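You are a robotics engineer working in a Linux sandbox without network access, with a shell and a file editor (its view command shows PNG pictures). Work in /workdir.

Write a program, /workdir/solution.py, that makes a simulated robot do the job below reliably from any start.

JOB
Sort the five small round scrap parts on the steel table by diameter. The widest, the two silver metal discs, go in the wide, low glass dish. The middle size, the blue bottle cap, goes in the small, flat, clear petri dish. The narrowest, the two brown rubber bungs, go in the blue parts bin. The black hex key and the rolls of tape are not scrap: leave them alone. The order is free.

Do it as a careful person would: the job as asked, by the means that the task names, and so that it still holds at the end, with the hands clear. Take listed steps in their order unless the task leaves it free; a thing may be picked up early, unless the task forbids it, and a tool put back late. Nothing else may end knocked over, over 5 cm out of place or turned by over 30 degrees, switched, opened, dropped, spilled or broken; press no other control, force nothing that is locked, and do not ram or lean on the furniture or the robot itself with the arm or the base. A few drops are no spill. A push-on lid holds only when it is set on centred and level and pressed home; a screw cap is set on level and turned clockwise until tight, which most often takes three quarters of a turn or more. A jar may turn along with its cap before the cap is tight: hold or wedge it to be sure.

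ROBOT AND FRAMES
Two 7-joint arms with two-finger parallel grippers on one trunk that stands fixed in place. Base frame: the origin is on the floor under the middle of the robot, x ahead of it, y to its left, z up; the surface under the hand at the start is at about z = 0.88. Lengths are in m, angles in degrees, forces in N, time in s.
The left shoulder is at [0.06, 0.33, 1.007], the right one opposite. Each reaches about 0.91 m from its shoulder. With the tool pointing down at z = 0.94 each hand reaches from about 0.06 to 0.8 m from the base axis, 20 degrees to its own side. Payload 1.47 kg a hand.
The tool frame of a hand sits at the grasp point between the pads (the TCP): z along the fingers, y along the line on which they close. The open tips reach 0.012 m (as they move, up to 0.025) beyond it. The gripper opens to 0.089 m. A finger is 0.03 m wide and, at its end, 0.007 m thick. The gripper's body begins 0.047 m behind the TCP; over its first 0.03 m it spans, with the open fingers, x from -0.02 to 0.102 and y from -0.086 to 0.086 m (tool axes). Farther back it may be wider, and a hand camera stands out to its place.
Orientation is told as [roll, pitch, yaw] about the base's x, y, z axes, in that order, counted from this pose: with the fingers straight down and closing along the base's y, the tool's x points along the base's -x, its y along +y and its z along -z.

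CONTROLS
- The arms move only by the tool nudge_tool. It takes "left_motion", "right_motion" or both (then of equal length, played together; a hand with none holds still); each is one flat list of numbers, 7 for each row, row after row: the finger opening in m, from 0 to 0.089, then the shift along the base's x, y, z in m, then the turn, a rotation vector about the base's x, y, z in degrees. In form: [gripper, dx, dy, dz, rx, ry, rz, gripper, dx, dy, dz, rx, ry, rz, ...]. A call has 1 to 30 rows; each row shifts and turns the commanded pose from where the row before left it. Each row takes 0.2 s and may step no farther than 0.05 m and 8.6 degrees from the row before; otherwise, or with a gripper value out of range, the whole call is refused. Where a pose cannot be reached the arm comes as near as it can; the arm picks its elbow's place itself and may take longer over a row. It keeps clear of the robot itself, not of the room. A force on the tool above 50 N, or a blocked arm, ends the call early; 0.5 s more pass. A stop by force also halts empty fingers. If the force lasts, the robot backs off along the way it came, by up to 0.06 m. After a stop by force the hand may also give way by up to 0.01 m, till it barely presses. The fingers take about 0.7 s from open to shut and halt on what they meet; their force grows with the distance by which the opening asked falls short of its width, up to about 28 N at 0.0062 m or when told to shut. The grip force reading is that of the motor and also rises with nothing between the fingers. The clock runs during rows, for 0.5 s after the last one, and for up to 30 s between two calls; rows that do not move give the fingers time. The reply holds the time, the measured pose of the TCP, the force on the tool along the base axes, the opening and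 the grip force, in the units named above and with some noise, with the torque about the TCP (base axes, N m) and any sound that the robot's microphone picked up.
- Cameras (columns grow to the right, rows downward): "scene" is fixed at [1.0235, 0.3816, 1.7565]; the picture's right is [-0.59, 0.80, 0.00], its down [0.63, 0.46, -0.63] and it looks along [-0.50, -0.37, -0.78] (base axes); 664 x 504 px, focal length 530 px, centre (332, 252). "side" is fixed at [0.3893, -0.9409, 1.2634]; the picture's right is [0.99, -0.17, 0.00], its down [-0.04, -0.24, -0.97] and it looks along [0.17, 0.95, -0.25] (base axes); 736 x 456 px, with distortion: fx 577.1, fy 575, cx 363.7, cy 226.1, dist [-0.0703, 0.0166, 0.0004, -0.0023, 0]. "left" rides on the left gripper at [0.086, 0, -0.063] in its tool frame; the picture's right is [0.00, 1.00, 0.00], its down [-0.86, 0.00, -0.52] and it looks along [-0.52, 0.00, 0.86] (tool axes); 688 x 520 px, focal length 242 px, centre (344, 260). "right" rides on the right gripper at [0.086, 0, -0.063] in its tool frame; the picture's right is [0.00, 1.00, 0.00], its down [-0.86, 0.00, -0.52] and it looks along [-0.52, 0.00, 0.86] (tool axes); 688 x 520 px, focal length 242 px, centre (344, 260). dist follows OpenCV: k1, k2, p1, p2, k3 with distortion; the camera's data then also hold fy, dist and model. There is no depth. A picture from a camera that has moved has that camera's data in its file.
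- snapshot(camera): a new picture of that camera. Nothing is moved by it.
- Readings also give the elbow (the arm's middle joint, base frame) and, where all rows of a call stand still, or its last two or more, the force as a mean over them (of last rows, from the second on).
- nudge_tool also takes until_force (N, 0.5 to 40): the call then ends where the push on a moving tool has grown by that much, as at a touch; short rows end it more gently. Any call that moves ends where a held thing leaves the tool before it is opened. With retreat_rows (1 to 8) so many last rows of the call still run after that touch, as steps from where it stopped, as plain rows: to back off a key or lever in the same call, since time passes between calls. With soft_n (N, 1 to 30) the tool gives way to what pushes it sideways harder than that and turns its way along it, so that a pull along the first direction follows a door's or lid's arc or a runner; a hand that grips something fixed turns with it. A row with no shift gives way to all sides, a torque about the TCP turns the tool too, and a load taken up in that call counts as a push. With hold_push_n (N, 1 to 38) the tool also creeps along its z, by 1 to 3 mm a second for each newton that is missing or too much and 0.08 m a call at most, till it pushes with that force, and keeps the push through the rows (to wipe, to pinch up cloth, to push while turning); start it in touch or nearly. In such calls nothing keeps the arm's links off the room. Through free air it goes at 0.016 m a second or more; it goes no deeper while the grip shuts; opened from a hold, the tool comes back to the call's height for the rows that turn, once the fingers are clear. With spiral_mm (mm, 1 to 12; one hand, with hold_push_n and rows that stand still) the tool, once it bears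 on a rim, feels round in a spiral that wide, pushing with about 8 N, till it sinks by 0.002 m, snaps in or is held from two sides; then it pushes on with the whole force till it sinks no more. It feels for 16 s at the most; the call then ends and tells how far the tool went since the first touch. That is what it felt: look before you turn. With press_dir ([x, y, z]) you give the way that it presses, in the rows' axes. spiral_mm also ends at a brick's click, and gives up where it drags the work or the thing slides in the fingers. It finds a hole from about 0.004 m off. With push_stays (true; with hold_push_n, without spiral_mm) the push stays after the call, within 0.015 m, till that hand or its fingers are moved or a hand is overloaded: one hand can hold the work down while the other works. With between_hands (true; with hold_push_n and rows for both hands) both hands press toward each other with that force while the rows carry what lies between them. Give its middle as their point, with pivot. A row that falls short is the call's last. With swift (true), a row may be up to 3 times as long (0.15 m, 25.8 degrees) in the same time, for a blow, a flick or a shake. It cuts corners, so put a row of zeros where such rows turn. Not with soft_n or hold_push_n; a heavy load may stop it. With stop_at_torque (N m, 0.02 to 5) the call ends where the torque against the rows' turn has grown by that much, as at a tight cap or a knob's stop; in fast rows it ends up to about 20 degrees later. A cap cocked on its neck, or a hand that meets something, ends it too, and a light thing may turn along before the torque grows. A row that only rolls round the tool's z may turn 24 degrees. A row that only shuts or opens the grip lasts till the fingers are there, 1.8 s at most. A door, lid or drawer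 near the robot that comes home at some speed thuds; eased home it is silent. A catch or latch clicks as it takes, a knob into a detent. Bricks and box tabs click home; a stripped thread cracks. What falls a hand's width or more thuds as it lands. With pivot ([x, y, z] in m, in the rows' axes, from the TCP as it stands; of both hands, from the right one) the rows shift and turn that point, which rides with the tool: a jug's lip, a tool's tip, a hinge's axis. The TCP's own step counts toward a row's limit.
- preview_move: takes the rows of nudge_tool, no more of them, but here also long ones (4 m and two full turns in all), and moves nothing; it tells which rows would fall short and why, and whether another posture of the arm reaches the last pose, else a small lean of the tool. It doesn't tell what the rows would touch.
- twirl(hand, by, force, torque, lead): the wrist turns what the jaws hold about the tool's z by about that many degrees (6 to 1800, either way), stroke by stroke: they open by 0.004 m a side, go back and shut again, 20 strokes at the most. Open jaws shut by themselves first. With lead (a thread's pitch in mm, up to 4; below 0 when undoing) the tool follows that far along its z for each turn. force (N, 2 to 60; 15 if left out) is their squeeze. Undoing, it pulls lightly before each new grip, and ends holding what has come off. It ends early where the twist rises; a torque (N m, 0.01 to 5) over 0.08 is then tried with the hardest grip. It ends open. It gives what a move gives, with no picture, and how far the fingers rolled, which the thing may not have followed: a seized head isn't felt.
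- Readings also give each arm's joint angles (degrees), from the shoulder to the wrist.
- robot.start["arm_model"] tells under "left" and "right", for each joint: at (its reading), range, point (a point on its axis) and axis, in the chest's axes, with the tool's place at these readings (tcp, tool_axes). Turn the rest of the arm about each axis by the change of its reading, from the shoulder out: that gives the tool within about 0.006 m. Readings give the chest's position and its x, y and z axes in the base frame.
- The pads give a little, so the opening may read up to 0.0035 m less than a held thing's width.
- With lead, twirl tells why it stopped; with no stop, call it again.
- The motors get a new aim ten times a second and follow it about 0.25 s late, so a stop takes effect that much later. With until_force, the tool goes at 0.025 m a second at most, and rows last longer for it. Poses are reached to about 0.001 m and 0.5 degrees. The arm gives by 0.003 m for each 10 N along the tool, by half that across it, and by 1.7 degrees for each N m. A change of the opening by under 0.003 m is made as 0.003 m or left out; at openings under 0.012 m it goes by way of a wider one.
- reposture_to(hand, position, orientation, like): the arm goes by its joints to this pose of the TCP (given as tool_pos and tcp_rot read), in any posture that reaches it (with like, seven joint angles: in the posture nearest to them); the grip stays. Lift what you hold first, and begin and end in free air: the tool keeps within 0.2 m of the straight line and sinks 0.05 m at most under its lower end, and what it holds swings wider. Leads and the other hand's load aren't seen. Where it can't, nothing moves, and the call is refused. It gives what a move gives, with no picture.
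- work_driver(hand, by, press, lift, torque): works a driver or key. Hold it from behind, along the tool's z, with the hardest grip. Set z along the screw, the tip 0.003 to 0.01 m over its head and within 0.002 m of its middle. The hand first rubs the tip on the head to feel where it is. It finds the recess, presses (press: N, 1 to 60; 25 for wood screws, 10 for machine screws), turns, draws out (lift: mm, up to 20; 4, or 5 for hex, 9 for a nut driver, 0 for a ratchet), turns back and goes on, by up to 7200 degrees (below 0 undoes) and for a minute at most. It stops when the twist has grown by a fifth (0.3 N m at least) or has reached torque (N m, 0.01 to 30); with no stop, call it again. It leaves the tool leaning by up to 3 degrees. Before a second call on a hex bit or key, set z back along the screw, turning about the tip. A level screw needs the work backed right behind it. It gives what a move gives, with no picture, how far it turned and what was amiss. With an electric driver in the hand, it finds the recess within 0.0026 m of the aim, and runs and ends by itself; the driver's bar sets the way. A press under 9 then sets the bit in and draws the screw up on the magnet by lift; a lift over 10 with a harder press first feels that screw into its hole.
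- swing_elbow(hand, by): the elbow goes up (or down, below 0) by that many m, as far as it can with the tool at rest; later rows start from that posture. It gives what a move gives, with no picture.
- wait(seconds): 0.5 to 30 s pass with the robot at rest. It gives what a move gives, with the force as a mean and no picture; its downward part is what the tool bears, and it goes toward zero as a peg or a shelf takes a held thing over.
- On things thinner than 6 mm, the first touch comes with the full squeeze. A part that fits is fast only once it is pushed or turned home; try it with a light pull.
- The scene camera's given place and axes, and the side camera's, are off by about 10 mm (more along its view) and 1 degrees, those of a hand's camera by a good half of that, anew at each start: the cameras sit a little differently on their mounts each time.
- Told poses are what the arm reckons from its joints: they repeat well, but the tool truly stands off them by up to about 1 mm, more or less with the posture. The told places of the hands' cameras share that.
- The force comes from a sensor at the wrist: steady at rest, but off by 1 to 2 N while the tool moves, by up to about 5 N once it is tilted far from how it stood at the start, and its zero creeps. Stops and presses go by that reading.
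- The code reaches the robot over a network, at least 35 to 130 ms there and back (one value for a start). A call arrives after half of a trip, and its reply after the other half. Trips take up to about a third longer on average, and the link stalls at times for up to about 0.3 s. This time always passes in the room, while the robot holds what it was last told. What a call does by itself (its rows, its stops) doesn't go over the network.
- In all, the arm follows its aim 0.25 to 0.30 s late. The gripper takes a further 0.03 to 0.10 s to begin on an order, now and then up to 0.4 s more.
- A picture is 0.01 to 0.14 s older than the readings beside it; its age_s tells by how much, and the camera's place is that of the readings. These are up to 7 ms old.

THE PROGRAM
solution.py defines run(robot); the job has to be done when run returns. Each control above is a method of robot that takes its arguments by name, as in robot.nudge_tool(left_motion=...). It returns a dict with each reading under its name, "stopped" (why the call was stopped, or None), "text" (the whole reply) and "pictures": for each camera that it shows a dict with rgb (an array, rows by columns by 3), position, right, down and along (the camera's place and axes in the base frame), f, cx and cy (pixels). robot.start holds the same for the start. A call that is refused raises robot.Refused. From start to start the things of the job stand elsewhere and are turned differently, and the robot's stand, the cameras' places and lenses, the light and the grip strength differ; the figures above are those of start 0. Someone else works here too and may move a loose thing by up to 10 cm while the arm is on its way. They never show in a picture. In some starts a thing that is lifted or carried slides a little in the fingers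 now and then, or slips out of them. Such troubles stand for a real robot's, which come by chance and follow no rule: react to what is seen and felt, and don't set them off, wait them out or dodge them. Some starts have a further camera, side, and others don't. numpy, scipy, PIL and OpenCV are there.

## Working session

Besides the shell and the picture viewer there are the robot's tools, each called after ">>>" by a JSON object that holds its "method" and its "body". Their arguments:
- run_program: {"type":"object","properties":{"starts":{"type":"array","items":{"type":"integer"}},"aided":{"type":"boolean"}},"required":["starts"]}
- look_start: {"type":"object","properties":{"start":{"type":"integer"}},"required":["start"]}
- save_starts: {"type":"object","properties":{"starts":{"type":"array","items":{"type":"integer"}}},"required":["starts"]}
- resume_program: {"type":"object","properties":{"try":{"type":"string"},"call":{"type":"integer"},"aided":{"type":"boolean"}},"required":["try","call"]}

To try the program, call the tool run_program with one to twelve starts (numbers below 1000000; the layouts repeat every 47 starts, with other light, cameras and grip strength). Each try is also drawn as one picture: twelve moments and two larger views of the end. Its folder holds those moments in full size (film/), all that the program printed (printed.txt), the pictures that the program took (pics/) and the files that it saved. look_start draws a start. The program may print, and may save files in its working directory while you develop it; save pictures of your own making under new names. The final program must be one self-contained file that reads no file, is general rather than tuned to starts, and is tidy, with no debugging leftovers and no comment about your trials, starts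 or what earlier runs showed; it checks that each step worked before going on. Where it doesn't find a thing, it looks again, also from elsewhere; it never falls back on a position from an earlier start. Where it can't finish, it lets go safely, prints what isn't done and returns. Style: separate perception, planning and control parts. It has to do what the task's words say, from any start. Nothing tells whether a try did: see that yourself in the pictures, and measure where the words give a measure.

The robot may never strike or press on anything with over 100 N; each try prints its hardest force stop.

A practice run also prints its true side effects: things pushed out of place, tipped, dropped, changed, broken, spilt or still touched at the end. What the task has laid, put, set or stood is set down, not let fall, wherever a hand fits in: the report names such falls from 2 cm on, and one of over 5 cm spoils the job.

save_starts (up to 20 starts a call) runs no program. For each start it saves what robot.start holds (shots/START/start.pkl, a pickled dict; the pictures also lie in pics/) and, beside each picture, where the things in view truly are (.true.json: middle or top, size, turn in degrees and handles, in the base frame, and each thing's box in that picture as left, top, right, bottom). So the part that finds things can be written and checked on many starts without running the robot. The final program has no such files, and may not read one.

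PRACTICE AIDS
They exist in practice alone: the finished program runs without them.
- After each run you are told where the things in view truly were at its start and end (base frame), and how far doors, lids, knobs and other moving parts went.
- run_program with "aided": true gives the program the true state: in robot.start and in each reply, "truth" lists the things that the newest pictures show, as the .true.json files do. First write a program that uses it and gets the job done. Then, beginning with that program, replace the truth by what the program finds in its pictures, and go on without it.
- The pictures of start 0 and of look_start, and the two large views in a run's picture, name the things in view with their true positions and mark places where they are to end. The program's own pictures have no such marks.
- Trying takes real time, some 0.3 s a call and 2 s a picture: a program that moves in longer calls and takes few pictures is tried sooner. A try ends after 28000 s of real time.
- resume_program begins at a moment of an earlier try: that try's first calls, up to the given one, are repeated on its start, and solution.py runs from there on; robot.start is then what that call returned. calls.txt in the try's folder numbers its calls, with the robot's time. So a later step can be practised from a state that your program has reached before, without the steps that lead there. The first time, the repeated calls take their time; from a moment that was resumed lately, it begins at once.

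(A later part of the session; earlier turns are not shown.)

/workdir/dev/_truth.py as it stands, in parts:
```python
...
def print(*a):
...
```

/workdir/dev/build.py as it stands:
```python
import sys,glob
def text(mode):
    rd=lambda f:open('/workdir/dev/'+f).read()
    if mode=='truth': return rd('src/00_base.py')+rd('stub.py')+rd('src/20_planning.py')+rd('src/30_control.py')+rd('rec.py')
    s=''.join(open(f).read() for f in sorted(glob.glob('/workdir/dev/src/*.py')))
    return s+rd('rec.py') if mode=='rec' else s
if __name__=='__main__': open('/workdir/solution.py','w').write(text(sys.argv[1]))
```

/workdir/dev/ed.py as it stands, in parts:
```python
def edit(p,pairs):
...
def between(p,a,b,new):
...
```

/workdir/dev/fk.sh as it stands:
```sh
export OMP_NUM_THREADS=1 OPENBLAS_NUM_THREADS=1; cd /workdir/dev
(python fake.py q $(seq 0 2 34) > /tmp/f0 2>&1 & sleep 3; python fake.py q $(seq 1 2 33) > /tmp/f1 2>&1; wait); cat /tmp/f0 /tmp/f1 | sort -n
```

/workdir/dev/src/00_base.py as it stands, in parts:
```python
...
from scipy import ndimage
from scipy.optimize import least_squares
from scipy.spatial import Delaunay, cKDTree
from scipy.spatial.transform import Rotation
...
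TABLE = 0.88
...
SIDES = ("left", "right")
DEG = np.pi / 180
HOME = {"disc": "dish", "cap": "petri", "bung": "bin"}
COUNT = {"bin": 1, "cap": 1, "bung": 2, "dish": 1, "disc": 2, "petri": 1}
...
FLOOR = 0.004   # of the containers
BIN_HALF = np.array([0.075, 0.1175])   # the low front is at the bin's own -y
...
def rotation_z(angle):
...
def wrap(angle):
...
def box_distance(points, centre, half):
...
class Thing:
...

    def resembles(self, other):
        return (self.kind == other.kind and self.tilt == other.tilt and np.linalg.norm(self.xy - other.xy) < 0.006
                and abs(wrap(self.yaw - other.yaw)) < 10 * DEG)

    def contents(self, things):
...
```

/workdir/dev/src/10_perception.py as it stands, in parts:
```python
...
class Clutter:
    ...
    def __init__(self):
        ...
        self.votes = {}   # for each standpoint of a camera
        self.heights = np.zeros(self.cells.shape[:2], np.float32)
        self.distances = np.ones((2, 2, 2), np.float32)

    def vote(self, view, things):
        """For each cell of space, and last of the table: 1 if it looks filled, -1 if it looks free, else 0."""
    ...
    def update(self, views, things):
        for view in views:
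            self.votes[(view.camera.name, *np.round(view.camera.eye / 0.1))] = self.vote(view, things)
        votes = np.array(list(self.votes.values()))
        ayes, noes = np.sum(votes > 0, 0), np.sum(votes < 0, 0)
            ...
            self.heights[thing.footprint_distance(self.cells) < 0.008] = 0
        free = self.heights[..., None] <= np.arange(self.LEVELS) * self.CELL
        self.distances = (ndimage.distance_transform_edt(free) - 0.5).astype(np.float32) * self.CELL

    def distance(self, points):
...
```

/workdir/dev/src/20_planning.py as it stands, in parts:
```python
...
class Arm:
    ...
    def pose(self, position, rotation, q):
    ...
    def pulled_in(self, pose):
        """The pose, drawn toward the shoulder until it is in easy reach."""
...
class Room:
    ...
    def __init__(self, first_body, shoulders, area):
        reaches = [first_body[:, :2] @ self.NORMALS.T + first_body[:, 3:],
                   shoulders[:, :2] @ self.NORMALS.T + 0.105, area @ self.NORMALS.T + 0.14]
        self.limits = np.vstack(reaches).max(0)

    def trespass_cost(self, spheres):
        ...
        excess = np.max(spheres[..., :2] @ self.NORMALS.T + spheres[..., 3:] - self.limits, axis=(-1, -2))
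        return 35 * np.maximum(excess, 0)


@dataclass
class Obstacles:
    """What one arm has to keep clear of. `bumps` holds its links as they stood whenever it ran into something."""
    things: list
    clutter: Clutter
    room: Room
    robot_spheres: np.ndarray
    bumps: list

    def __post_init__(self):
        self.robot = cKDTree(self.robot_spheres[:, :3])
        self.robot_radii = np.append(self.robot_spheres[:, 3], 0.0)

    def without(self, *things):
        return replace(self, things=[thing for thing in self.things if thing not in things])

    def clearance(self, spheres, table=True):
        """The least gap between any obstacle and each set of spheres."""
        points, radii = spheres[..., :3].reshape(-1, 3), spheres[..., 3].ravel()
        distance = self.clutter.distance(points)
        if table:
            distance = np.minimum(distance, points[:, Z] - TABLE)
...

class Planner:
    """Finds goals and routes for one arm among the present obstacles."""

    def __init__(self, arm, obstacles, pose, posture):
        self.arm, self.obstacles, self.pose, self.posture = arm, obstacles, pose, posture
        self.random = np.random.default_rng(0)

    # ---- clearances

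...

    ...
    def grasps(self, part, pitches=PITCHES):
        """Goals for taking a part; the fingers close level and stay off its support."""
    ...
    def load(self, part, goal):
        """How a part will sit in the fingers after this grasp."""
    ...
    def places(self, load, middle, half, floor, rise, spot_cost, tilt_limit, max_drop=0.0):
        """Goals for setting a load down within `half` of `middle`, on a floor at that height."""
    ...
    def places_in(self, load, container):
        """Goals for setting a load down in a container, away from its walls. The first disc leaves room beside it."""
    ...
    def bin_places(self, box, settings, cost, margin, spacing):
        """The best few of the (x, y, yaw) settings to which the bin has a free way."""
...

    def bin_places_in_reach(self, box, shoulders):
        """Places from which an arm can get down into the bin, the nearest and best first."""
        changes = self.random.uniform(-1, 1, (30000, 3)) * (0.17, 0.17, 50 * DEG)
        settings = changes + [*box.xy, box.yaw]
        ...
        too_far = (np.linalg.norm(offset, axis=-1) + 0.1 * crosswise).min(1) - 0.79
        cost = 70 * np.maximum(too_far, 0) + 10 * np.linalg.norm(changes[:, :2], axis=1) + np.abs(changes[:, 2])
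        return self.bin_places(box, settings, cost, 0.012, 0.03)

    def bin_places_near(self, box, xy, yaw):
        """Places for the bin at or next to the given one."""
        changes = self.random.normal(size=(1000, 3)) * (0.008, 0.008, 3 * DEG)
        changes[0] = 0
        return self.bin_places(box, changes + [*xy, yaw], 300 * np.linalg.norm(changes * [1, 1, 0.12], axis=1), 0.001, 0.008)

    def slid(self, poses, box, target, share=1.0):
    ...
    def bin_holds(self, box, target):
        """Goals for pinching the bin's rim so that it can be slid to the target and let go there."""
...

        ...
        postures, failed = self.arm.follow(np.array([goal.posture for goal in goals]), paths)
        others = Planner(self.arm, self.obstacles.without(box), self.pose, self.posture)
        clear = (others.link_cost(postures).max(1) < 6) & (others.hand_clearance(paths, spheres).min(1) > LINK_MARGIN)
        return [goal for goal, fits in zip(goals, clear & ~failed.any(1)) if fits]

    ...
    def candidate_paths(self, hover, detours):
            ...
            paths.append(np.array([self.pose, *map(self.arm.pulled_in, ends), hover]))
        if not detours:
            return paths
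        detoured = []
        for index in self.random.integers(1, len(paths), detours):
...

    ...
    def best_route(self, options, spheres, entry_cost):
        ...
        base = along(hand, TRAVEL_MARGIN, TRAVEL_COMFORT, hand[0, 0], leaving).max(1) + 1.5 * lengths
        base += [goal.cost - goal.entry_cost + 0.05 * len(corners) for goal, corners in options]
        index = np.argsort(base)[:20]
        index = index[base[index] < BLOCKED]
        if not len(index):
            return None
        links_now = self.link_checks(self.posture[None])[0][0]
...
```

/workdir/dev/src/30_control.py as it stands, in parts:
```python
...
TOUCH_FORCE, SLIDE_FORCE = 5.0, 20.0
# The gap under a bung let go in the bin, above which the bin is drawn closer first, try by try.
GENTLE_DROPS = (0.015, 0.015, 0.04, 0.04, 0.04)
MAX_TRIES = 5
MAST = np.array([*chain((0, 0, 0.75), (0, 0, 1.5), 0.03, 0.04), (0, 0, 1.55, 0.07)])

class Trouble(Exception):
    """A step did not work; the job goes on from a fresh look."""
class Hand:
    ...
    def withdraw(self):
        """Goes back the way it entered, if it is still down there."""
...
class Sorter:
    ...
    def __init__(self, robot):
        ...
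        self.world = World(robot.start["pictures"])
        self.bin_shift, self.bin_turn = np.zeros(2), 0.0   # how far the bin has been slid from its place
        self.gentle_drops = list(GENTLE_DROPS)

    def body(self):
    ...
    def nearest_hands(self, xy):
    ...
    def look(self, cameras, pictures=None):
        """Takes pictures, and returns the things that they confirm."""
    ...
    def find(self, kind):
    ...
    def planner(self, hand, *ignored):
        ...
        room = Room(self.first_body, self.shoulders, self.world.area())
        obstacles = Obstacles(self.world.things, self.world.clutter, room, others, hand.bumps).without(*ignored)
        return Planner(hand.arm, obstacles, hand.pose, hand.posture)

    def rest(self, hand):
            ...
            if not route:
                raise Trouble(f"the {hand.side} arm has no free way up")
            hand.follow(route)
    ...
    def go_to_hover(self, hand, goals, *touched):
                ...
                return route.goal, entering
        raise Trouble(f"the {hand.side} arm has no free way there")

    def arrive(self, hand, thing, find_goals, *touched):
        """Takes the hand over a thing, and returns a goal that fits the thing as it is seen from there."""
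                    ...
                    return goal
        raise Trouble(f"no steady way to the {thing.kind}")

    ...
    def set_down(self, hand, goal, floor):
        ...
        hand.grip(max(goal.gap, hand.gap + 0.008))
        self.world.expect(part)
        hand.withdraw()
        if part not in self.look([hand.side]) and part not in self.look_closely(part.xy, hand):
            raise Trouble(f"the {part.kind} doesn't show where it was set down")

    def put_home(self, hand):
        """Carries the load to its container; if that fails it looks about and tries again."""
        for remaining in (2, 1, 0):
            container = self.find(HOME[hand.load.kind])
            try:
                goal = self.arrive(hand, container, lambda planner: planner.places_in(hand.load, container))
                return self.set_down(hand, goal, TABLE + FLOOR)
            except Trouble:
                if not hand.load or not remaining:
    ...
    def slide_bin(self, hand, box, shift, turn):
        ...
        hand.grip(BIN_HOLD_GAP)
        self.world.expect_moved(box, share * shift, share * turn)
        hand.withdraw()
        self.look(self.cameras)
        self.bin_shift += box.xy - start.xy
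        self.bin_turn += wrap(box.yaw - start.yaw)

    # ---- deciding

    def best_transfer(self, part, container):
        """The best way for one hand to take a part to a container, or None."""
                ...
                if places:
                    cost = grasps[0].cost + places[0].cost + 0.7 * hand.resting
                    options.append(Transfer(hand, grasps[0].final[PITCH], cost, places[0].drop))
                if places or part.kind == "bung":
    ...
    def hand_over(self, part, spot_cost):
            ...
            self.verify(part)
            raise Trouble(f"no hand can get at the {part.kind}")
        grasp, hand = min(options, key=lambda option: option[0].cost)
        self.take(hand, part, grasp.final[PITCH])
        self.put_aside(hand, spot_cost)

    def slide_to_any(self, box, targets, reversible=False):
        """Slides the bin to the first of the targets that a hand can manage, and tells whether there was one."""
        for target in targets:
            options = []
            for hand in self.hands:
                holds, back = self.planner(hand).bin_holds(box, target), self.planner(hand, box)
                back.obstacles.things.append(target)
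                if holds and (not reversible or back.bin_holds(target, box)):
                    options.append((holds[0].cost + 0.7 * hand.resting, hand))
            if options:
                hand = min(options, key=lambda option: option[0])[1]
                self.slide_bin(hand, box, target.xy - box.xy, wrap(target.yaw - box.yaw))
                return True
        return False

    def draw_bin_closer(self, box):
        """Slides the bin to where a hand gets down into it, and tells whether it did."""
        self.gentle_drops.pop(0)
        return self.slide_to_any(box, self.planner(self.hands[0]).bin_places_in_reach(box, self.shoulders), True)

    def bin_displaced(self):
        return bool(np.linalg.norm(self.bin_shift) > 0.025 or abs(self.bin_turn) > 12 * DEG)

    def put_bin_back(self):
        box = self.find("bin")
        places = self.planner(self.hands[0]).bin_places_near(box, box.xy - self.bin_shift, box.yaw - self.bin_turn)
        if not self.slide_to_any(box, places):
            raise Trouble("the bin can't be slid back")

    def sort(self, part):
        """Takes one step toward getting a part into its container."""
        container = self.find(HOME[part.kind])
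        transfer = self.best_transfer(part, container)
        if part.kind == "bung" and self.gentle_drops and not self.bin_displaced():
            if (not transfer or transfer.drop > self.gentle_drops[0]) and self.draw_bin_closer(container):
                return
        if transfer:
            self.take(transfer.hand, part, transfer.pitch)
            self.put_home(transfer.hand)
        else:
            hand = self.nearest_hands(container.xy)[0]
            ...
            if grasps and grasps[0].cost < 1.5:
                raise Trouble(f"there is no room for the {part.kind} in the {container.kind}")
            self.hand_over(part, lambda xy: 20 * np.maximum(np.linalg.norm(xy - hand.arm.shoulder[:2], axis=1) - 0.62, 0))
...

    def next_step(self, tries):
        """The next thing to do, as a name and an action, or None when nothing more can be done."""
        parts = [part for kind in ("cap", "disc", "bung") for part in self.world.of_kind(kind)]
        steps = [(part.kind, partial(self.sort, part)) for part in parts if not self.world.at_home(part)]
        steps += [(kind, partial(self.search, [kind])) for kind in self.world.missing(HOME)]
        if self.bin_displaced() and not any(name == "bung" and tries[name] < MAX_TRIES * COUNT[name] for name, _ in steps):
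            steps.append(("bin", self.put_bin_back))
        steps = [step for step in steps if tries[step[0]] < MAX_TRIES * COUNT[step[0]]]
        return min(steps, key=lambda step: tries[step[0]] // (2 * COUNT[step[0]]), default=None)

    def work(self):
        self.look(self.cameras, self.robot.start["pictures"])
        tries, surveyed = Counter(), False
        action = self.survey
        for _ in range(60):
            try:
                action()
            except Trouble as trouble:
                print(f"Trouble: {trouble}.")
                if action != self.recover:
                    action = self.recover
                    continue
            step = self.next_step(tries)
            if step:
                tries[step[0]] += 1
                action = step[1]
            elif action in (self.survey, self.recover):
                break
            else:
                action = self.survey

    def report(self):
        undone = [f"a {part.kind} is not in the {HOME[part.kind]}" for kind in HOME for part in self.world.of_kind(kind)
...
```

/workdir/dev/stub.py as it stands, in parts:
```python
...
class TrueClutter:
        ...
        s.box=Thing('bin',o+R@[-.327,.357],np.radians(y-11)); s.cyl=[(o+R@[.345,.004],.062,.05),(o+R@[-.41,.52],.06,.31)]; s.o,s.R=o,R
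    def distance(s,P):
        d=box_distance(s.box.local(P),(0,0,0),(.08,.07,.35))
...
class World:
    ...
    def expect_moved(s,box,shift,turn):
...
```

```bash
cd /workdir/dev; cp -r src src_bak2; cat ed.py; cat > e1.py <<'E'
from ed import *
P='src/10_perception.py'
edit(P,[
("""        self.heights = np.zeros(self.cells.shape[:2], np.float32)
        self.distances = np.ones((2, 2, 2), np.float32)
""","""        self.heights = np.zeros(self.cells.shape[:2], np.float32)
        self.shrinkage = 0
        self.distances = np.ones((2, 2, 2), np.float32)
"""),
("""            self.votes[(view.camera.name, *np.round(view.camera.eye / 0.1))] = self.vote(view, things)
""","""            standpoint = (view.camera.name, *np.round(view.camera.eye / 0.1) * (view.camera.name in SIDES))
            vote = self.vote(view, things)
            self.votes[standpoint] = np.where(vote, vote, self.votes.get(standpoint, vote))
"""),
("""        free = self.heights[..., None] <= np.arange(self.LEVELS) * self.CELL
        self.distances = (ndimage.distance_transform_edt(free) - 0.5).astype(np.float32) * self.CELL
""","""        self.measure()

    def measure(self):
        heights = ndimage.grey_erosion(self.heights, 2 * self.shrinkage + 1)
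        free = heights[..., None] <= np.arange(self.LEVELS) * self.CELL
        self.distances = (ndimage.distance_transform_edt(free) - 0.5).astype(np.float32) * self.CELL

    def shrink(self, cells):
        \"\"\"The map errs on the large side; this takes so many cells off all round for the distances.\"\"\"
        if cells != self.shrinkage:
            self.shrinkage = cells
            self.measure()
"""),
])
P='src/20_planning.py'
edit(P,[
("""        reaches = [first_body[:, :2] @ self.NORMALS.T + first_body[:, 3:],
                   shoulders[:, :2] @ self.NORMALS.T + 0.105, area @ self.NORMALS.T + 0.14]
        self.limits = np.vstack(reaches).max(0)
""","""        self.table_limits = np.max(area @ self.NORMALS.T, axis=0)
        self.limits = np.vstack([first_body[:, :2] @ self.NORMALS.T + first_body[:, 3:],
                                 shoulders[:, :2] @ self.NORMALS.T + 0.105, self.table_limits + 0.14]).max(0)
"""),
("""        return 35 * np.maximum(excess, 0)
""","""        return 35 * np.maximum(excess, 0)

    def fall_cost(self, points):
        \"\"\"Cost per metre of carrying a part at these points: high up, or where there may be no table under it.\"\"\"
        beyond = np.max(points[..., :2] @ self.NORMALS.T - self.table_limits, axis=-1)
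        return 25 * (points[..., Z] - TABLE) + 100 * np.maximum(beyond, 0)
"""),
("""class Planner:
    \"\"\"Finds goals and routes for one arm among the present obstacles.\"\"\"

    def __init__(self, arm, obstacles, pose, posture):
        self.arm, self.obstacles, self.pose, self.posture = arm, obstacles, pose, posture
        self.random = np.random.default_rng(0)
""","""@dataclass
class Planner:
    \"\"\"Finds goals and routes for one arm among the present obstacles.\"\"\"
    arm: Arm
    obstacles: Obstacles
    pose: np.ndarray
    posture: np.ndarray
    loaded: bool
    seed: int

    def __post_init__(self):
        self.random = np.random.default_rng(self.seed)

    def without(self, *things):
        return replace(self, obstacles=self.obstacles.without(*things))

    def supposing(self, thing, moved):
        \"\"\"The planner as it will be once a thing has been moved.\"\"\"
        things = [moved if other is thing else other for other in self.obstacles.things]
        return replace(self, obstacles=replace(self.obstacles, things=things))
"""),
("""        others = Planner(self.arm, self.obstacles.without(box), self.pose, self.posture)
""","""        others = self.without(box)
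"""),
("""        cost = 70 * np.maximum(too_far, 0) + 10 * np.linalg.norm(changes[:, :2], axis=1) + np.abs(changes[:, 2])
""","""        cost = 70 * np.maximum(too_far, 0) + 10 * np.linalg.norm(changes[:, :2], axis=1) + np.abs(changes[:, 2])
        for part in parts:
            offset = np.einsum("na,nab->nb", part.xy - settings[:, :2], rotation_z(settings[:, 2])[:, :2, :2])
            cost += 30 * np.maximum(0.10 - box_distance(offset, (0, 0), BIN_HALF), 0)
"""),
("""    def bin_places_in_reach(self, box, shoulders):
        \"\"\"Places from which an arm can get down into the bin, the nearest and best first.\"\"\"
""","""    def bin_places_in_reach(self, box, shoulders, parts):
        \"\"\"Places where an arm can get down into the bin and that leave room round the parts, the best first.\"\"\"
"""),
("""        if not detours:
            return paths
""","""        if self.loaded and hover[Z] > self.pose[Z] + 0.02:   # a load stays low till it has to rise
            for share in (0.3, 0.45, 0.6, 0.75):
                via = self.pose + share * (hover - self.pose)
                ends = [self.arm.pulled_in(np.array([*via[:2], level, *via[3:]])) for level in (low, top)]
                paths.append(np.array([self.pose, *ends, hover]))
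        if not detours:
            return paths
"""),
("""        base += [goal.cost - goal.entry_cost + 0.05 * len(corners) for goal, corners in options]
""","""        base += [goal.cost - goal.entry_cost + 0.05 * len(corners) for goal, corners in options]
        if self.loaded:
            falls = lengths * self.obstacles.room.fall_cost(paths).mean(1)
            base += falls - falls.min()
"""),
])
P='src/30_control.py'
edit(P,[
("""# The gap under a bung let go in the bin, above which the bin is drawn closer first, try by try.
GENTLE_DROPS = (0.015, 0.015, 0.04, 0.04, 0.04)
MAX_TRIES = 5
""","""GENTLE_DROP = 0.03   # if a bung would have more than this under it when let go, the bin is drawn closer first
MAX_TRIES, MAX_SEARCHES, MAX_BIN_DRAWS, MAX_STEPS = 8, 3, 4, 70
"""),
("""        self.bin_shift, self.bin_turn = np.zeros(2), 0.0   # how far the bin has been slid from its place
        self.gentle_drops = list(GENTLE_DROPS)
""","""        self.snags = []   # the hands whose plans have failed since a part was last set down
        self.bin_draws = 0
        self.bin_origin = self.bin_left = None   # the bin before it was first slid, and after the last slide
"""),
("""        obstacles = Obstacles(self.world.things, self.world.clutter, room, others, hand.bumps).without(*ignored)
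        return Planner(hand.arm, obstacles, hand.pose, hand.posture)
""","""        self.world.clutter.shrink(min(len(self.snags) // 2, 2))
        obstacles = Obstacles(self.world.things, self.world.clutter, room, others, hand.bumps).without(*ignored)
        return Planner(hand.arm, obstacles, hand.pose, hand.posture, bool(hand.load), len(self.snags))

    def snag(self, hand, reason):
        \"\"\"Notes a failed plan, so that the next one is drawn afresh, tighter, and rather for the other hand.\"\"\"
        self.snags.append(hand)
        return Trouble(reason)
"""),
("""raise Trouble(f"the {hand.side} arm has no free way up")""","""raise self.snag(hand, f"the {hand.side} arm has no free way up")"""),
("""raise Trouble(f"the {hand.side} arm has no free way there")""","""raise self.snag(hand, f"the {hand.side} arm has no free way there")"""),
("""raise Trouble(f"no steady way to the {thing.kind}")""","""raise self.snag(hand, f"no steady way to the {thing.kind}")"""),
("""raise Trouble(f"no hand can get at the {part.kind}")""","""raise self.snag(None, f"no hand can get at the {part.kind}")"""),
("""raise Trouble(f"there is no room for the {part.kind} in the {container.kind}")""","""raise self.snag(None, f"there is no room for the {part.kind} in the {container.kind}")"""),
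("""raise Trouble("the bin can't be slid back")""","""raise self.snag(None, "the bin can't be slid back")"""),
("""        self.world.expect(part)
        hand.withdraw()
""","""        self.world.expect(part)
        self.snags.clear()
        hand.withdraw()
"""),
("""    def put_home(self, hand):
        \"\"\"Carries the load to its container; if that fails it looks about and tries again.\"\"\"
        for remaining in (2, 1, 0):
            container = self.find(HOME[hand.load.kind])
            try:
                goal = self.arrive(hand, container, lambda planner: planner.places_in(hand.load, container))
                return self.set_down(hand, goal, TABLE + FLOOR)
""","""    def put_home(self, hand, max_drop):
        \"\"\"Carries the load to its container; if that fails it looks about and tries again.\"\"\"
        def goals(planner):
            return [goal for goal in planner.places_in(hand.load, container) if goal.drop <= max_drop]

        for remaining in (2, 1, 0):
            container = self.find(HOME[hand.load.kind])
            try:
                return self.set_down(hand, self.arrive(hand, container, goals), TABLE + FLOOR)
"""),
("""        self.world.expect_moved(box, share * shift, share * turn)
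        hand.withdraw()
        self.look(self.cameras)
        self.bin_shift += box.xy - start.xy
        self.bin_turn += wrap(box.yaw - start.yaw)
""","""        self.bin_origin = self.bin_place(box)
        self.world.expect_moved(box, share * shift, share * turn)
        self.bin_left = replace(box)
        hand.withdraw()
        self.look(self.cameras)

    def bin_place(self, box):
        \"\"\"Where the bin belongs: where it stood at first, unless someone else has given it a new place.\"\"\"
        return self.bin_origin if self.bin_left and box.near(self.bin_left, 0.035, 15 * DEG) else replace(box)
"""),
("""                    cost = grasps[0].cost + places[0].cost + 0.7 * hand.resting
""","""                    cost = grasps[0].cost + places[0].cost + self.reluctance(hand)
"""),
("""    def best_transfer(self, part, container):""","""    def reluctance(self, hand):
        return 0.7 * hand.resting + 2.0 * self.snags.count(hand)

    def best_transfer(self, part, container):"""),
("""        grasp, hand = min(options, key=lambda option: option[0].cost)
""","""        grasp, hand = min(options, key=lambda option: option[0].cost + self.reluctance(option[1]))
"""),
("""            self.put_home(transfer.hand)
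""","""            self.put_home(transfer.hand, max(transfer.drop, GENTLE_DROP) + 0.015)
"""),
("""        if part.kind == "bung" and self.gentle_drops and not self.bin_displaced():
            if (not transfer or transfer.drop > self.gentle_drops[0]) and self.draw_bin_closer(container):
                return
""","""        if part.kind == "bung" and (not transfer or transfer.drop > GENTLE_DROP) and self.draw_bin_closer(container):
            return
"""),
])
between(P,"    def slide_to_any(","    def sort(",'''    def slide_to_any(self, box, targets, reversible=False):
        """Slides the bin to the first of the targets that a hand can manage, and tells whether there was one."""
        for target in targets:
            options = []
            for hand in self.hands:
                holds = self.planner(hand).bin_holds(box, target)
                if holds and (not reversible or self.planner(hand).supposing(box, target).bin_holds(target, box)):
                    options.append((holds[0].cost + self.reluctance(hand), hand))
            if options:
                hand = min(options, key=lambda option: option[0])[1]
                self.slide_bin(hand, box, target.xy - box.xy, wrap(target.yaw - box.yaw))
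                return True
        return False

    def draw_bin_closer(self, box):
        """Slides the bin to where a hand gets down into it and no bung is hemmed in, and tells whether it did."""
        if self.bin_draws == MAX_BIN_DRAWS or self.bin_displaced():
            return False
        self.bin_draws += 1
        bungs = [bung for bung in self.world.of_kind("bung") if not self.world.at_home(bung)]

        def leaves_room(target):
            return all(any(self.planner(hand, bung).supposing(box, target).grasps(bung)
                           for hand in self.nearest_hands(bung.xy)) for bung in bungs)

        targets = self.planner(self.hands[0]).bin_places_in_reach(box, self.shoulders, bungs)
        return self.slide_to_any(box, filter(leaves_room, targets), reversible=True)

    def bin_displaced(self):
        return any(not box.near(self.bin_place(box), 0.025, 12 * DEG) for box in self.world.of_kind("bin"))

    def put_bin_back(self):
        box = self.find("bin")
        if not self.slide_to_any(box, self.planner(self.hands[0]).bin_places_near(box, self.bin_place(box))):
            raise self.snag(None, "the bin can't be slid back")

''')
between(P,"    def next_step(","    def report(",'''    def next_step(self, tries):
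        """The next thing to do, as what it is about and an action, or None when nothing more can be done."""
        parts = [part for kind in ("cap", "disc", "bung") for part in self.world.of_kind(kind)]
        steps = [(part, partial(self.sort, part)) for part in parts if not self.world.at_home(part)]
        steps += [(kind, partial(self.search, [kind])) for kind in self.world.missing(COUNT) if tries[kind] < MAX_SEARCHES]
        steps += [("tidying", self.put_bin_back)] * self.bin_displaced()
        steps = [step for step in steps if tries[step[0]] < MAX_TRIES]
        return min(steps, key=lambda step: tries[step[0]] // 2 + 1.5 * (step[0] == "tidying"), default=None)

    def work(self):
        self.look(self.cameras, self.robot.start["pictures"])
        action, tries = self.survey, Counter()
        for _ in range(MAX_STEPS):
            try:
                action()
            except Trouble as trouble:
                print(f"Trouble: {trouble}.")
                if action != self.recover:
                    action = self.recover
                    continue
            step = self.next_step(tries)
            if step:
                tries[step[0]] += 1
                action = step[1]
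            elif action in (self.survey, self.recover):
                break
            else:
                action = self.survey

''')
edit('src/20_planning.py',[
("""    def bin_places_near(self, box, xy, yaw):""","""    def bin_places_near(self, box, place):"""),
("""        return self.bin_places(box, changes + [*xy, yaw], 300 * np.linalg.norm(changes * [1, 1, 0.12], axis=1), 0.001, 0.008)
""","""        cost = 300 * np.linalg.norm(changes * [1, 1, 0.12], axis=1)
        return self.bin_places(box, changes + [*place.xy, place.yaw], cost, 0.001, 0.008)
""")])
edit('src/00_base.py',[
("""    def resembles(self, other):
        return (self.kind == other.kind and self.tilt == other.tilt and np.linalg.norm(self.xy - other.xy) < 0.006
                and abs(wrap(self.yaw - other.yaw)) < 10 * DEG)
""","""    def near(self, other, shift, turn):
        return bool(np.linalg.norm(self.xy - other.xy) < shift and abs(wrap(self.yaw - other.yaw)) < turn)

    def resembles(self, other):
        return self.kind == other.kind and self.tilt == other.tilt and self.near(other, 0.006, 10 * DEG)
"""),
("from scipy.optimize import least_squares\n","")])
edit('stub.py',[("    def distance(s,P):","    def shrink(s,c): pass\n    def distance(s,P):")])
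E
python e1.py; grep -n "least_squares" src/*.py; python fake.py v 17 | grep -v "post \|seen" | cut -c1-170 | head -120
```

```text
def edit(p,pairs):
    p='/workdir/dev/'+p; s=open(p).read()
    for a,b in pairs:
        assert s.count(a)==1,(s.count(a),a); s=s.replace(a,b)
    open(p,'w').write(s)
def between(p,a,b,new):
    p='/workdir/dev/'+p; s=open(p).read(); assert s.count(a)==1,(s.count(a),a); i=s.index(a); j=s.index(b,i) if b else len(s); open(p,'w').write(s[:i]+new+s[j:])
survey cpu 1
  #1 nudge l n16 g0.089 t4 [0.4046, 0.4418, 1.2877] [-7, -12, -3, 77, -10, 111, 58] gap 0.089 F 0  
  #2 nudge l n15 g0.089 t7 [0.4482, 0.2962, 1.35] [10, -10, -9, 67, 8, 106, -25] gap 0.089 F 0  
  #3 nudge r n23 g0.089 t12 [0.4488, -0.2959, 1.35] [34, -12, -26, 67, 1, 105, -19] gap 0.089 F 0  
  #4 snap scene pic 4
  #5 snap right pic 5
  #6 snap left pic 6
  #7 snap side pic 7
sort cap(0.523,-0.085) cpu 2
search  cpu 2
best_transfer cap(0.523,-0.085) petri(0.632,-0.146) cpu 2
  -> ('left', np.float64(2.2), 0, 18)
take left cap(0.523,-0.085) 0.314 cpu 5
  #8 nudge l n15 g0.089 t16 [0.5167, -0.0714, 0.9881] [29, 16, 12, 97, 4, 53, -27] gap 0.089 F 0  
  #9 nudge l n1 g0.073 t16 [0.5167, -0.0714, 0.9881] [29, 16, 12, 97, 4, 53, -27] gap 0.073 F 0  
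  #10 snap left pic 8
enter goal c0.3 d0 [ 0.521 -0.082  0.918] [-23.  15.   0.] cpu 6
  #11 nudge l n7 g0.073 F t18 [0.5214, -0.0817, 0.9182] [30, 22, 12, 101, 3, 44, -27] gap 0.073 F 0  
  #12 nudge l n1 g0.000 t19 [0.5214, -0.0817, 0.9182] [30, 22, 12, 101, 3, 44, -27] gap 0.047 F 0  
  #13 nudge l n1 g0.000 t20 [0.5215, -0.0817, 0.9331] [30, 21, 12, 100, 3, 46, -27] gap 0.047 F 0  
  #14 nudge l n4 g0.000 t21 [0.5167, -0.0715, 0.9882] [29, 16, 12, 97, 4, 53, -27] gap 0.047 F 0  
search  cpu 6
  #15 nudge l n4 g0.000 t22 [0.6272, -0.1384, 0.9924] [34, 50, 9, 44, -2, 73, -18] gap 0.047 F 0  
  #16 snap left pic 9
set_down left goal c1.2 d0 [ 0.63  -0.143  0.922] [-18.  14.   0.] 0.884 cpu 7
enter goal c1.2 d0 [ 0.63  -0.143  0.922] [-18.  14.   0.] cpu 7
  #17 nudge l n6 g0.000 F t24 [0.6302, -0.1431, 0.9284] [34, 50, 8, 54, -2, 63, -19] gap 0.047 F 0  
  #18 nudge l n7 g0.000 F t26 [0.6302, -0.1432, 0.9183] [34, 50, 8, 55, -2, 61, -19] gap 0.047 F 0  
  #19 nudge l n1 g0.055 t27 [0.6302, -0.1432, 0.9183] [34, 50, 8, 55, -2, 61, -19] gap 0.055 F 0  
  #20 nudge l n2 g0.055 t28 [0.6303, -0.1431, 0.9374] [34, 50, 8, 53, -2, 64, -19] gap 0.055 F 0  
  #21 nudge l n4 g0.055 t29 [0.6272, -0.1384, 0.9924] [34, 50, 9, 44, -2, 73, -18] gap 0.055 F 0  
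  #22 snap left pic 10
sort disc(0.721,0.227) cpu 7
search  cpu 7
best_transfer disc(0.721,0.227) dish(0.562,0.109) cpu 7
  -> ('left', np.float64(1.7), 0, 0)
take left disc(0.721,0.227) 0.0 cpu 8
swing  cpu 10
  #23 repos l n0 g0.000 t30 [0.6272, -0.1384, 0.9924] [45, 51, -18, 44, 20, 74, -26] gap 0.055 F 0  
  #24 repos l n0 g0.000 t32 [0.6272, -0.1384, 0.9924] [54, 55, -44, 42, 42, 79, -32] gap 0.055 F 0  
  #25 repos l n0 g0.000 t33 [0.6272, -0.1384, 0.9924] [59, 63, -69, 40, 65, 87, -36] gap 0.055 F 0  
  #26 repos l n0 g0.000 t35 [0.6272, -0.1384, 0.9924] [60, 71, -94, 40, 89, 95, -37] gap 0.055 F 0  
  #27 nudge l n2 g0.055 t36 [0.6082, -0.1227, 1.0324] [66, 67, -96, 47, 87, 99, -40] gap 0.055 F 0  
  #28 nudge l n11 g0.055 t38 [0.6959, 0.2309, 1.0324] [37, 66, -98, 46, 76, 112, -41] gap 0.055 F 0  
  #29 nudge l n2 g0.055 t39 [0.721, 0.227, 0.9834] [34, 70, -95, 43, 79, 108, -39] gap 0.055 F 0  
  #30 nudge l n1 g0.050 t40 [0.721, 0.227, 0.9834] [34, 70, -95, 43, 79, 108, -39] gap 0.05 F 0  
  #31 snap left pic 11
enter goal c1.4 d0 [0.721 0.227 0.913] [-18.   0.   0.] cpu 10
  #32 nudge l n7 g0.050 F t42 [0.721, 0.227, 0.9134] [42, 76, -94, 57, 80, 101, -44] gap 0.05 F 0  
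  #33 nudge l n1 g0.000 t43 [0.721, 0.227, 0.9134] [42, 76, -94, 57, 80, 101, -44] gap 0.024 F 0  
  #34 nudge l n2 g0.000 t44 [0.721, 0.227, 0.9285] [40, 75, -95, 55, 80, 102, -43] gap 0.024 F 0  
  #35 nudge l n4 g0.000 t45 [0.721, 0.227, 0.9834] [34, 70, -95, 43, 79, 108, -39] gap 0.024 F 0  
search  cpu 10
  #36 nudge l n2 g0.000 t46 [0.6975, 0.2307, 1.0289] [37, 66, -97, 46, 77, 112, -41] gap 0.024 F 0  
  #37 nudge l n9 g0.000 t48 [0.5593, 0.1455, 1.0289] [77, 68, -109, 87, 64, 108, -104] gap 0.024 F 0  
  #38 snap left pic 12
set_down left goal c0.4 d0 [0.559 0.148 0.919] [-66.  -3.   0.] 0.884 cpu 12
enter goal c0.4 d0 [0.559 0.148 0.919] [-66.  -3.   0.] cpu 12
  #39 nudge l n9 g0.000 F t50 [0.5592, 0.1484, 0.9249] [82, 76, -103, 99, 71, 99, -107] gap 0.024 F 0  
  #40 nudge l n7 g0.000 F t52 [0.5591, 0.1484, 0.9148] [82, 77, -102, 100, 72, 98, -107] gap 0.024 F 0  
  #41 nudge l n1 g0.040 t53 [0.5591, 0.1484, 0.9148] [82, 77, -102, 100, 72, 98, -107] gap 0.04 F 0  
  #42 nudge l n2 g0.040 t54 [0.5592, 0.1484, 0.9339] [81, 75, -104, 99, 70, 100, -107] gap 0.04 F 0  
  #43 nudge l n7 g0.040 t56 [0.5594, 0.1455, 1.0289] [77, 68, -109, 87, 64, 108, -104] gap 0.04 F 0  
  #44 snap left pic 13
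sort disc(0.735,0.099) cpu 12
search  cpu 12
best_transfer disc(0.735,0.099) dish(0.562,0.109) cpu 12
  -> ('left', np.float64(0.3), 0, 7)
take left disc(0.735,0.099) 0.125 cpu 14
  #45 nudge l n8 g0.040 t58 [0.7011, 0.1126, 1.0289] [46, 67, -97, 47, 82, 106, -38] gap 0.04 F 0  
  #46 nudge l n2 g0.040 t59 [0.7288, 0.1033, 0.985] [39, 71, -94, 37, 85, 102, -33] gap 0.04 F 0  
  #47 nudge l n1 g0.050 t60 [0.7288, 0.1033, 0.985] [39, 71, -94, 37, 85, 102, -33] gap 0.05 F 0  
  #48 snap left pic 14
enter goal c0.2 d0 [0.733 0.1   0.915] [-16.   7.   0.] cpu 15
  #49 nudge l n7 g0.050 F t61 [0.7332, 0.1002, 0.915] [46, 77, -93, 50, 86, 96, -38] gap 0.05 F 0  
  #50 nudge l n1 g0.000 t62 [0.7332, 0.1002, 0.915] [46, 77, -93, 50, 86, 96, -38] gap 0.024 F 0  
  #51 nudge l n2 g0.000 t63 [0.7331, 0.1003, 0.93] [45, 75, -93, 47, 85, 97, -37] gap 0.024 F 0  
  #52 nudge l n4 g0.000 t64 [0.7288, 0.1033, 0.985] [39, 71, -94, 37, 85, 102, -33] gap 0.024 F 0  
search  cpu 15
  #53 nudge l n2 g0.000 t65 [0.701, 0.1127, 1.0293] [46, 67, -97, 47, 81, 106, -38] gap 0.024 F 0  
  #54 nudge l n4 g0.000 t67 [0.5777, 0.0848, 1.0292] [78, 67, -108, 85, 74, 106, -67] gap 0.024 F 0  
  #55 snap left pic 15
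set_down left goal c0.1 d0 [0.579 0.083 0.919] [-30.   6.   0.] 0.884 cpu 17
enter goal c0.1 d0 [0.579 0.083 0.919] [-30.   6.   0.] cpu 17
  #56 nudge l n9 g0.000 F t69 [0.5785, 0.0835, 0.9253] [82, 75, -101, 96, 80, 97, -71] gap 0.024 F 0  
  #57 nudge l n7 g0.000 F t71 [0.5786, 0.0834, 0.9153] [83, 76, -101, 97, 81, 97, -71] gap 0.024 F 0  
  #58 nudge l n1 g0.040 t71 [0.5786, 0.0834, 0.9153] [83, 76, -101, 97, 81, 97, -71] gap 0.04 F 0  
  #59 nudge l n2 g0.040 t72 [0.5785, 0.0835, 0.9342] [82, 75, -102, 96, 79, 98, -71] gap 0.04 F 0  
  #60 nudge l n7 g0.040 t74 [0.5777, 0.0848, 1.0293] [78, 67, -108, 85, 74, 106, -67] gap 0.04 F 0  
  #61 snap left pic 16
sort bung(0.469,-0.053) cpu 17
search  cpu 17
best_transfer bung(0.469,-0.053) bin(0.875,-0.013,-147,0) cpu 17
  -> ('left', np.float64(12.0), 27, 0)
take left bung(0.469,-0.053) 0.0 cpu 22
swing  cpu 23
  #62 repos l n0 g0.000 t76 [0.5777, 0.0848, 1.0293] [82, 48, -91, 86, 54, 90, -61] gap 0.04 F 0  
  #63 repos l n0 g0.000 t77 [0.5777, 0.0848, 1.0293] [78, 31, -72, 88, 34, 78, -51] gap 0.04 F 0  
  #64 repos l n0 g0.000 t79 [0.5777, 0.0848, 1.0293] [64, 20, -48, 90, 19, 73, -42] gap 0.04 F 0  
  #65 nudge l n6 g0.040 t80 [0.469, -0.053, 1.0293] [76, 21, -41, 86, 14, 79, -38] gap 0.04 F 0  
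  #66 nudge l n2 g0.040 t81 [0.469, -0.053, 0.9855] [77, 21, -41, 92, 14, 72, -38] gap 0.04 F 0  
  #67 nudge l n1 g0.059 t82 [0.469, -0.053, 0.9855] [77, 21, -41, 92, 14, 72, -38] gap 0.059 F 0  
  #68 snap left pic 17
enter goal c0.0 d0 [ 0.469 -0.053  0.915] [-29.   0.   0.] cpu 23
  #69 nudge l n7 g0.059 F t84 [0.469, -0.053, 0.9155] [76, 24, -39, 99, 17, 62, -40] gap 0.059 F 0  
  #70 nudge l n1 g0.000 t85 [0.469, -0.053, 0.9155] [76, 24, -39, 99, 17, 62, -40] gap 0.033 F 0  
  #71 nudge l n1 g0.000 t85 [0.469, -0.053, 0.9305] [77, 24, -40, 98, 16, 64, -40] gap 0.033 F 0  
  #72 nudge l n4 g0.000 t87 [0.469, -0.053, 0.9854] [77, 21, -41, 92, 14, 72, -38] gap 0.033 F 0  
search  cpu 23
  #73 nudge l n2 g0.000 t88 [0.469, -0.053, 1.0359] [76, 21, -41, 84, 14, 80, -37] gap 0.033 F 0  
  #74 nudge l n12 g0.000 t90 [0.837, 0.0714, 1.0863] [27, 51, -27, 43, 44, 51, -84] gap 0.033 F 0  
  #75 snap left pic 18
set_down left goal c13.6 d33 [0.862 0.054 0.956] [-73.  27.  35.] 0.884 cpu 26
enter goal c13.6 d33 [0.862 0.054 0.956] [-73.  27.  35.] cpu 26
  #76 nudge l n11 g0.000 F t93 [0.8619, 0.0541, 0.9562] [27, 62, -24, 44, 48, 39, -89] gap 0.033 F 0  
  #77 nudge l n1 g0.045 t94 [0.8619, 0.0541, 0.9562] [27, 62, -24, 44, 48, 39, -89] gap 0.045 F 0  
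  #78 nudge l n2 g0.045 t95 [0.862, 0.0541, 0.9713] [26, 61, -24, 43, 47, 41, -88] gap 0.045 F 0  
  #79 nudge l n8 g0.045 t97 [0.837, 0.0714, 1.0863] [27, 51, -27, 43, 44, 51, -84] gap 0.045 F 0  
  #80 snap left pic 19
sort bung(0.838,-0.251) cpu 26
```

```bash
cd /workdir/dev; timeout 575 sh fk.sh | cut -c1-220
```

```text
0 cpu 25 t 150 clut 0.037 post 0.095 rack 0.003 bottle 0.236 falls [-3, -2, -1, 27, -3, 3, -3] bin 0.001 sw 4 sl 2 ha 0
1 cpu 17 t 135 clut 0.048 post 0.297 rack 0.236 bottle 0.322 falls [-3, -1, -1, -2, 0] bin 0.000 sw 3 sl 0 ha 0
2 cpu 18 t 121 clut 0.024 post 0.197 rack 0.043 bottle 0.310 falls [-3, -2, -3, 2, 5] bin 0.000 sw 0 sl 0 ha 0
3 cpu 20 t 140 clut 0.018 post 0.095 rack 0.001 bottle 0.255 falls [-3, -2, -2, 26, 30] bin 0.000 sw 4 sl 0 ha 0
4 cpu 26 t 152 clut 0.010 post 0.094 rack 0.004 bottle 0.249 falls [-3, -2, -2, -3, 3, 3, -3] bin 0.001 sw 3 sl 2 ha 0
5 cpu 17 t 130 clut 0.030 post 0.078 rack 0.044 bottle 0.252 falls [-3, -2, -3, 3, 2] bin 0.000 sw 2 sl 0 ha 0
6 cpu 28 t 182 clut 0.025 post 0.123 rack 0.055 bottle 0.167 falls [-3, -3, -2, -4, 3, 22, -3] bin 0.001 sw 6 sl 2 ha 0
7 cpu 18 t 126 clut 0.028 post 0.156 rack 0.044 bottle 0.361 falls [-3, -1, -1, 40, 42] bin 0.000 sw 3 sl 0 ha 0
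8 cpu 31 t 172 clut 0.035 post 0.061 rack -0.009 bottle 0.291 falls [-3, -1, -2, -3, 3, 4, -3] bin 0.001 sw 3 sl 2 ha 0 Trouble: the left arm has no free way there.
9 cpu 16 t 131 clut 0.036 post 0.282 rack 0.245 bottle 0.117 falls [-3, -2, -2, -3, 1] bin 0.000 sw 2 sl 0 ha 0
10 cpu 18 t 123 clut 0.014 post 0.140 rack 0.045 bottle 0.244 falls [-3, -1, -2, 4, 18] bin 0.000 sw 1 sl 0 ha 0
11 cpu 27 t 162 clut 0.019 post 0.137 rack 0.011 bottle 0.118 falls [-3, -3, -3, 33, -3, 3, -3] bin 0.001 sw 0 sl 2 ha 0
12 cpu 27 t 159 clut 0.028 post 0.119 rack 0.036 bottle 0.323 falls [-3, -1, -2, 30, -3, 3, -3] bin 0.001 sw 3 sl 2 ha 0
13 cpu 16 t 126 clut 0.032 post 0.087 rack -0.030 bottle 0.293 falls [-3, -2, -2, 1, 0] bin 0.000 sw 1 sl 0 ha 0
14 cpu 25 t 152 clut 0.023 post 0.151 rack 0.042 bottle 0.327 falls [-3, -1, -3, -3, 1, 4, -3] bin 0.001 sw 2 sl 2 ha 0
15 cpu 18 t 134 clut 0.037 post 0.199 rack 0.154 bottle 0.071 falls [-3, -1, -1, -3, -2] bin 0.000 sw 2 sl 0 ha 0
16 cpu 21 t 143 clut 0.034 post 0.108 rack 0.048 bottle 0.189 falls [-3, -1, -3, 4, 13] bin 0.000 sw 4 sl 0 ha 0
17 cpu 25 t 155 clut 0.011 post 0.153 rack -0.004 bottle 0.283 falls [-3, -2, -3, 43, -4, 4, -3] bin 0.001 sw 3 sl 2 ha 0
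18 cpu 22 t 132 clut 0.035 post 0.116 rack -0.155 bottle 0.095 falls [-3, -1, -3, -1, 3] bin 0.000 sw 2 sl 0 ha 0 Trouble: the left arm has no free way there.
19 cpu 20 t 132 clut 0.033 post 0.090 rack 0.020 bottle 0.126 falls [-3, -2, -3, 33, 34] bin 0.000 sw 4 sl 0 ha 0
20 cpu 19 t 139 clut 0.020 post 0.151 rack 0.032 bottle 0.386 falls [-3, -2, -1, 15, 20] bin 0.000 sw 3 sl 0 ha 0
21 cpu 25 t 160 clut 0.033 post 0.105 rack 0.047 bottle 0.274 falls [-3, -2, -3, -4, 3, 4, -3] bin 0.001 sw 2 sl 2 ha 0
22 cpu 22 t 150 clut 0.027 post 0.024 rack -0.038 bottle 0.151 falls [-3, -2, -2, -4, 2, 4, -3] bin 0.001 sw 1 sl 2 ha 0
23 cpu 26 t 154 clut 0.037 post 0.092 rack 0.015 bottle 0.246 falls [-3, -1, -3, -3, -2, 4, -3] bin 0.001 sw 3 sl 2 ha 0
24 cpu 18 t 131 clut 0.045 post 0.115 rack 0.049 bottle 0.093 falls [-3, -2, -2, 21, 22] bin 0.000 sw 3 sl 0 ha 0
25 cpu 18 t 137 clut 0.011 post 0.142 rack 0.044 bottle 0.165 falls [-3, -2, -2, -1, 2] bin 0.000 sw 3 sl 0 ha 0
26 cpu 16 t 130 clut 0.034 post 0.076 rack 0.021 bottle 0.099 falls [-3, -2, -2, 1, 1] bin 0.000 sw 2 sl 0 ha 0
27 cpu 18 t 133 clut 0.022 post 0.122 rack 0.042 bottle 0.202 falls [-3, -1, -3, 21, 23] bin 0.000 sw 4 sl 0 ha 0
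28 cpu 18 t 122 clut 0.029 post 0.128 rack 0.042 bottle 0.208 falls [-3, -1, 1, 16, 16] bin 0.000 sw 1 sl 0 ha 0
29 cpu 18 t 133 clut 0.029 post 0.147 rack 0.048 bottle 0.061 falls [-3, -1, -3, 12, 17] bin 0.000 sw 3 sl 0 ha 0
30 cpu 18 t 119 clut 0.003 post 0.157 rack 0.051 bottle 0.324 falls [-3, -1, -3, 5, 25] bin 0.000 sw 1 sl 0 ha 0
31 cpu 20 t 142 clut 0.028 post 0.220 rack 0.155 bottle 0.186 falls [-3, -2, -1, -1, -2] bin 0.000 sw 4 sl 0 ha 0
32 cpu 25 t 156 clut 0.036 post 0.156 rack 0.051 bottle 0.381 falls [-3, -1, -3, -3, 4, 3, -3] bin 0.001 sw 3 sl 2 ha 0
33 cpu 18 t 129 clut 0.032 post 0.104 rack 0.044 bottle 0.178 falls [-3, -2, -3, 3, 15] bin 0.000 sw 1 sl 0 ha 0
34 cpu 17 t 139 clut 0.012 post 0.137 rack 0.014 bottle 0.189 falls [-3, -2, 0, 1, -1] bin 0.000 sw 2 sl 0 ha 0
```

```bash
cd /workdir/dev; sed -i 's/^GENTLE_DROP = 0.03 /GENTLE_DROP = 0.02 /' src/30_control.py; python fake.py v 18 > /tmp/v18 & python fake.py v 30 > /tmp/v30; wait; grep -B14 -A22 "Trouble" /tmp/v18 | grep -v "post " | cut -c1-150; grep -A1 "rack -0" /tmp/v18| cut -c1-150; grep -B3 -A3 "clut 0.00" /tmp/v30 | cut -c1-150;  grep -B8 -A12 "Trouble" /tmp/fake8.txt | cut -c1-150
```

```text
  #79 nudge l n7 g0.000 F t99 [0.7235, 0.4845, 0.9174] [139, -50, -132, 67, -37, 71, 2] gap 0.033 F 0  
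  #80 nudge l n1 g0.045 t99 [0.7235, 0.4845, 0.9174] [139, -50, -132, 67, -37, 71, 2] gap 0.045 F 0  
  #81 nudge l n2 g0.045 t100 [0.7236, 0.4845, 0.9364] [140, -49, -132, 65, -36, 73, 2] gap 0.045 F 0  
  #82 nudge l n10 g0.045 t103 [0.7105, 0.482, 1.0714] [150, -48, -133, 39, -35, 95, -4] gap 0.045 F 0  
  #83 snap left pic 19
sort bung(0.864,0.102) cpu 23
search  cpu 23
best_transfer bung(0.864,0.102) bin(0.698,0.522,0,0) cpu 23
  -> ('left', np.float64(1.8), 0, 36)
take left bung(0.864,0.102) 0.637 cpu 25
Trouble: the left arm has no free way there.
recover cpu 29
  #84 snap left pic 20
survey cpu 29
  #85 nudge l n12 g0.045 t106 [0.4458, 0.3862, 1.35] [108, 37, -152, 90, 36, 91, -25] gap 0.045 F 0  
  #86 snap scene pic 21
  #87 snap right pic 22
  #88 snap left pic 23
  #89 snap side pic 24
sort bung(0.864,0.102) cpu 30
search  cpu 30
best_transfer bung(0.864,0.102) bin(0.698,0.522,0,0) cpu 30
  -> ('left', np.float64(4.4), 0, 36)
take left bung(0.864,0.102) 0.629 cpu 32
  #90 nudge l n18 g0.045 t110 [0.8541, 0.1048, 0.9896] [37, 63, -55, 46, 58, 52, -19] gap 0.045 F 0  
  #91 nudge l n1 g0.059 t110 [0.8541, 0.1048, 0.9896] [37, 63, -55, 46, 58, 52, -19] gap 0.059 F 0  
  #92 snap left pic 25
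enter goal c1.4 d0 [0.859 0.103 0.92 ] [-0. 37.  0.] cpu 33
  #93 nudge l n7 g0.059 F t112 [0.8595, 0.1033, 0.9196] [38, 68, -52, 49, 61, 44, -22] gap 0.059 F 0  
      post 0.116 rack -0.155 clut 0.485
  #3 nudge r n22 g0.089 t12 [0.4209, -0.1828, 1.35] [25, -12, -5, 68, 5, 104, -15] gap 0.089 F 0  
  #79 nudge r n1 g0.059 t100 [0.617, -0.255, 0.9855] [15, 17, -9, 92, 3, 71, -14] gap 0.059 F 0  
  #80 snap right pic 20
enter goal c2.8 d0 [ 0.617 -0.255  0.915] [12.  0.  0.] cpu 30
      post 0.207 rack 0.174 clut 0.003
  #81 nudge r n7 g0.059 F t102 [0.617, -0.255, 0.9154] [15, 20, -9, 100, 4, 60, -14] gap 0.059 F 0  
      post 0.214 rack 0.183 clut 0.003
  #82 nudge r n1 g0.000 t103 [0.617, -0.255, 0.9154] [15, 20, -9, 100, 4, 60, -14] gap 0.033 F 0  
      post 0.212 rack 0.180 clut 0.014
  #83 nudge r n2 g0.000 t103 [0.617, -0.255, 0.9305] [15, 19, -9, 98, 3, 63, -14] gap 0.033 F 0  
  -> ('left', np.float64(1.3), 0, 0)
take left bung(0.585,-0.022) -0.0 cpu 113
  #74 nudge r n5 g0.040 t88 [0.7489, -0.0829, 1.1994] [41, 21, -29, 77, 29, 37, -24] gap 0.04 F 0  
  #75 nudge r n12 g0.040 t91 [0.4488, -0.2958, 1.35] [43, -12, -34, 66, 2, 106, -25] gap 0.04 F 0  
  #76 nudge l n8 g0.040 t93 [0.3253, 0.1523, 1.3499] [138, -5, -94, 44, -7, 135, -18] gap 0.04 F 0  
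  #77 nudge l n14 g0.040 t97 [0.585, -0.022, 0.9855] [180, -47, -119, 66, -40, 87, -5] gap 0.04 F 0  
  #78 nudge l n1 g0.059 t97 [0.585, -0.022, 0.9855] [180, -47, -119, 66, -40, 87, -5] gap 0.059 F 0  
  #79 snap left pic 22
Trouble: the left arm has no free way there.
recover cpu 117
  #80 snap left pic 23
survey cpu 117
  #81 nudge l n6 g0.059 t99 [0.529, 0.1085, 1.1351] [130, -18, -92, 87, -17, 84, -12] gap 0.059 F 0  
swing  cpu 117
  #82 repos l n0 g0.000 t100 [0.529, 0.1086, 1.135] [142, -7, -114, 88, -3, 82, -21] gap 0.059 F 0  
  #83 nudge l n9 g0.059 t103 [0.4486, 0.2962, 1.35] [126, 14, -143, 66, 24, 109, -35] gap 0.059 F 0  
  #84 snap scene pic 24
  #85 snap right pic 25
  #86 snap left pic 26
  #87 snap side pic 27
sort bung(0.459,-0.247) cpu 117
```

```bash
cd /workdir/dev; python build.py rec
```

```text
(no output)
```

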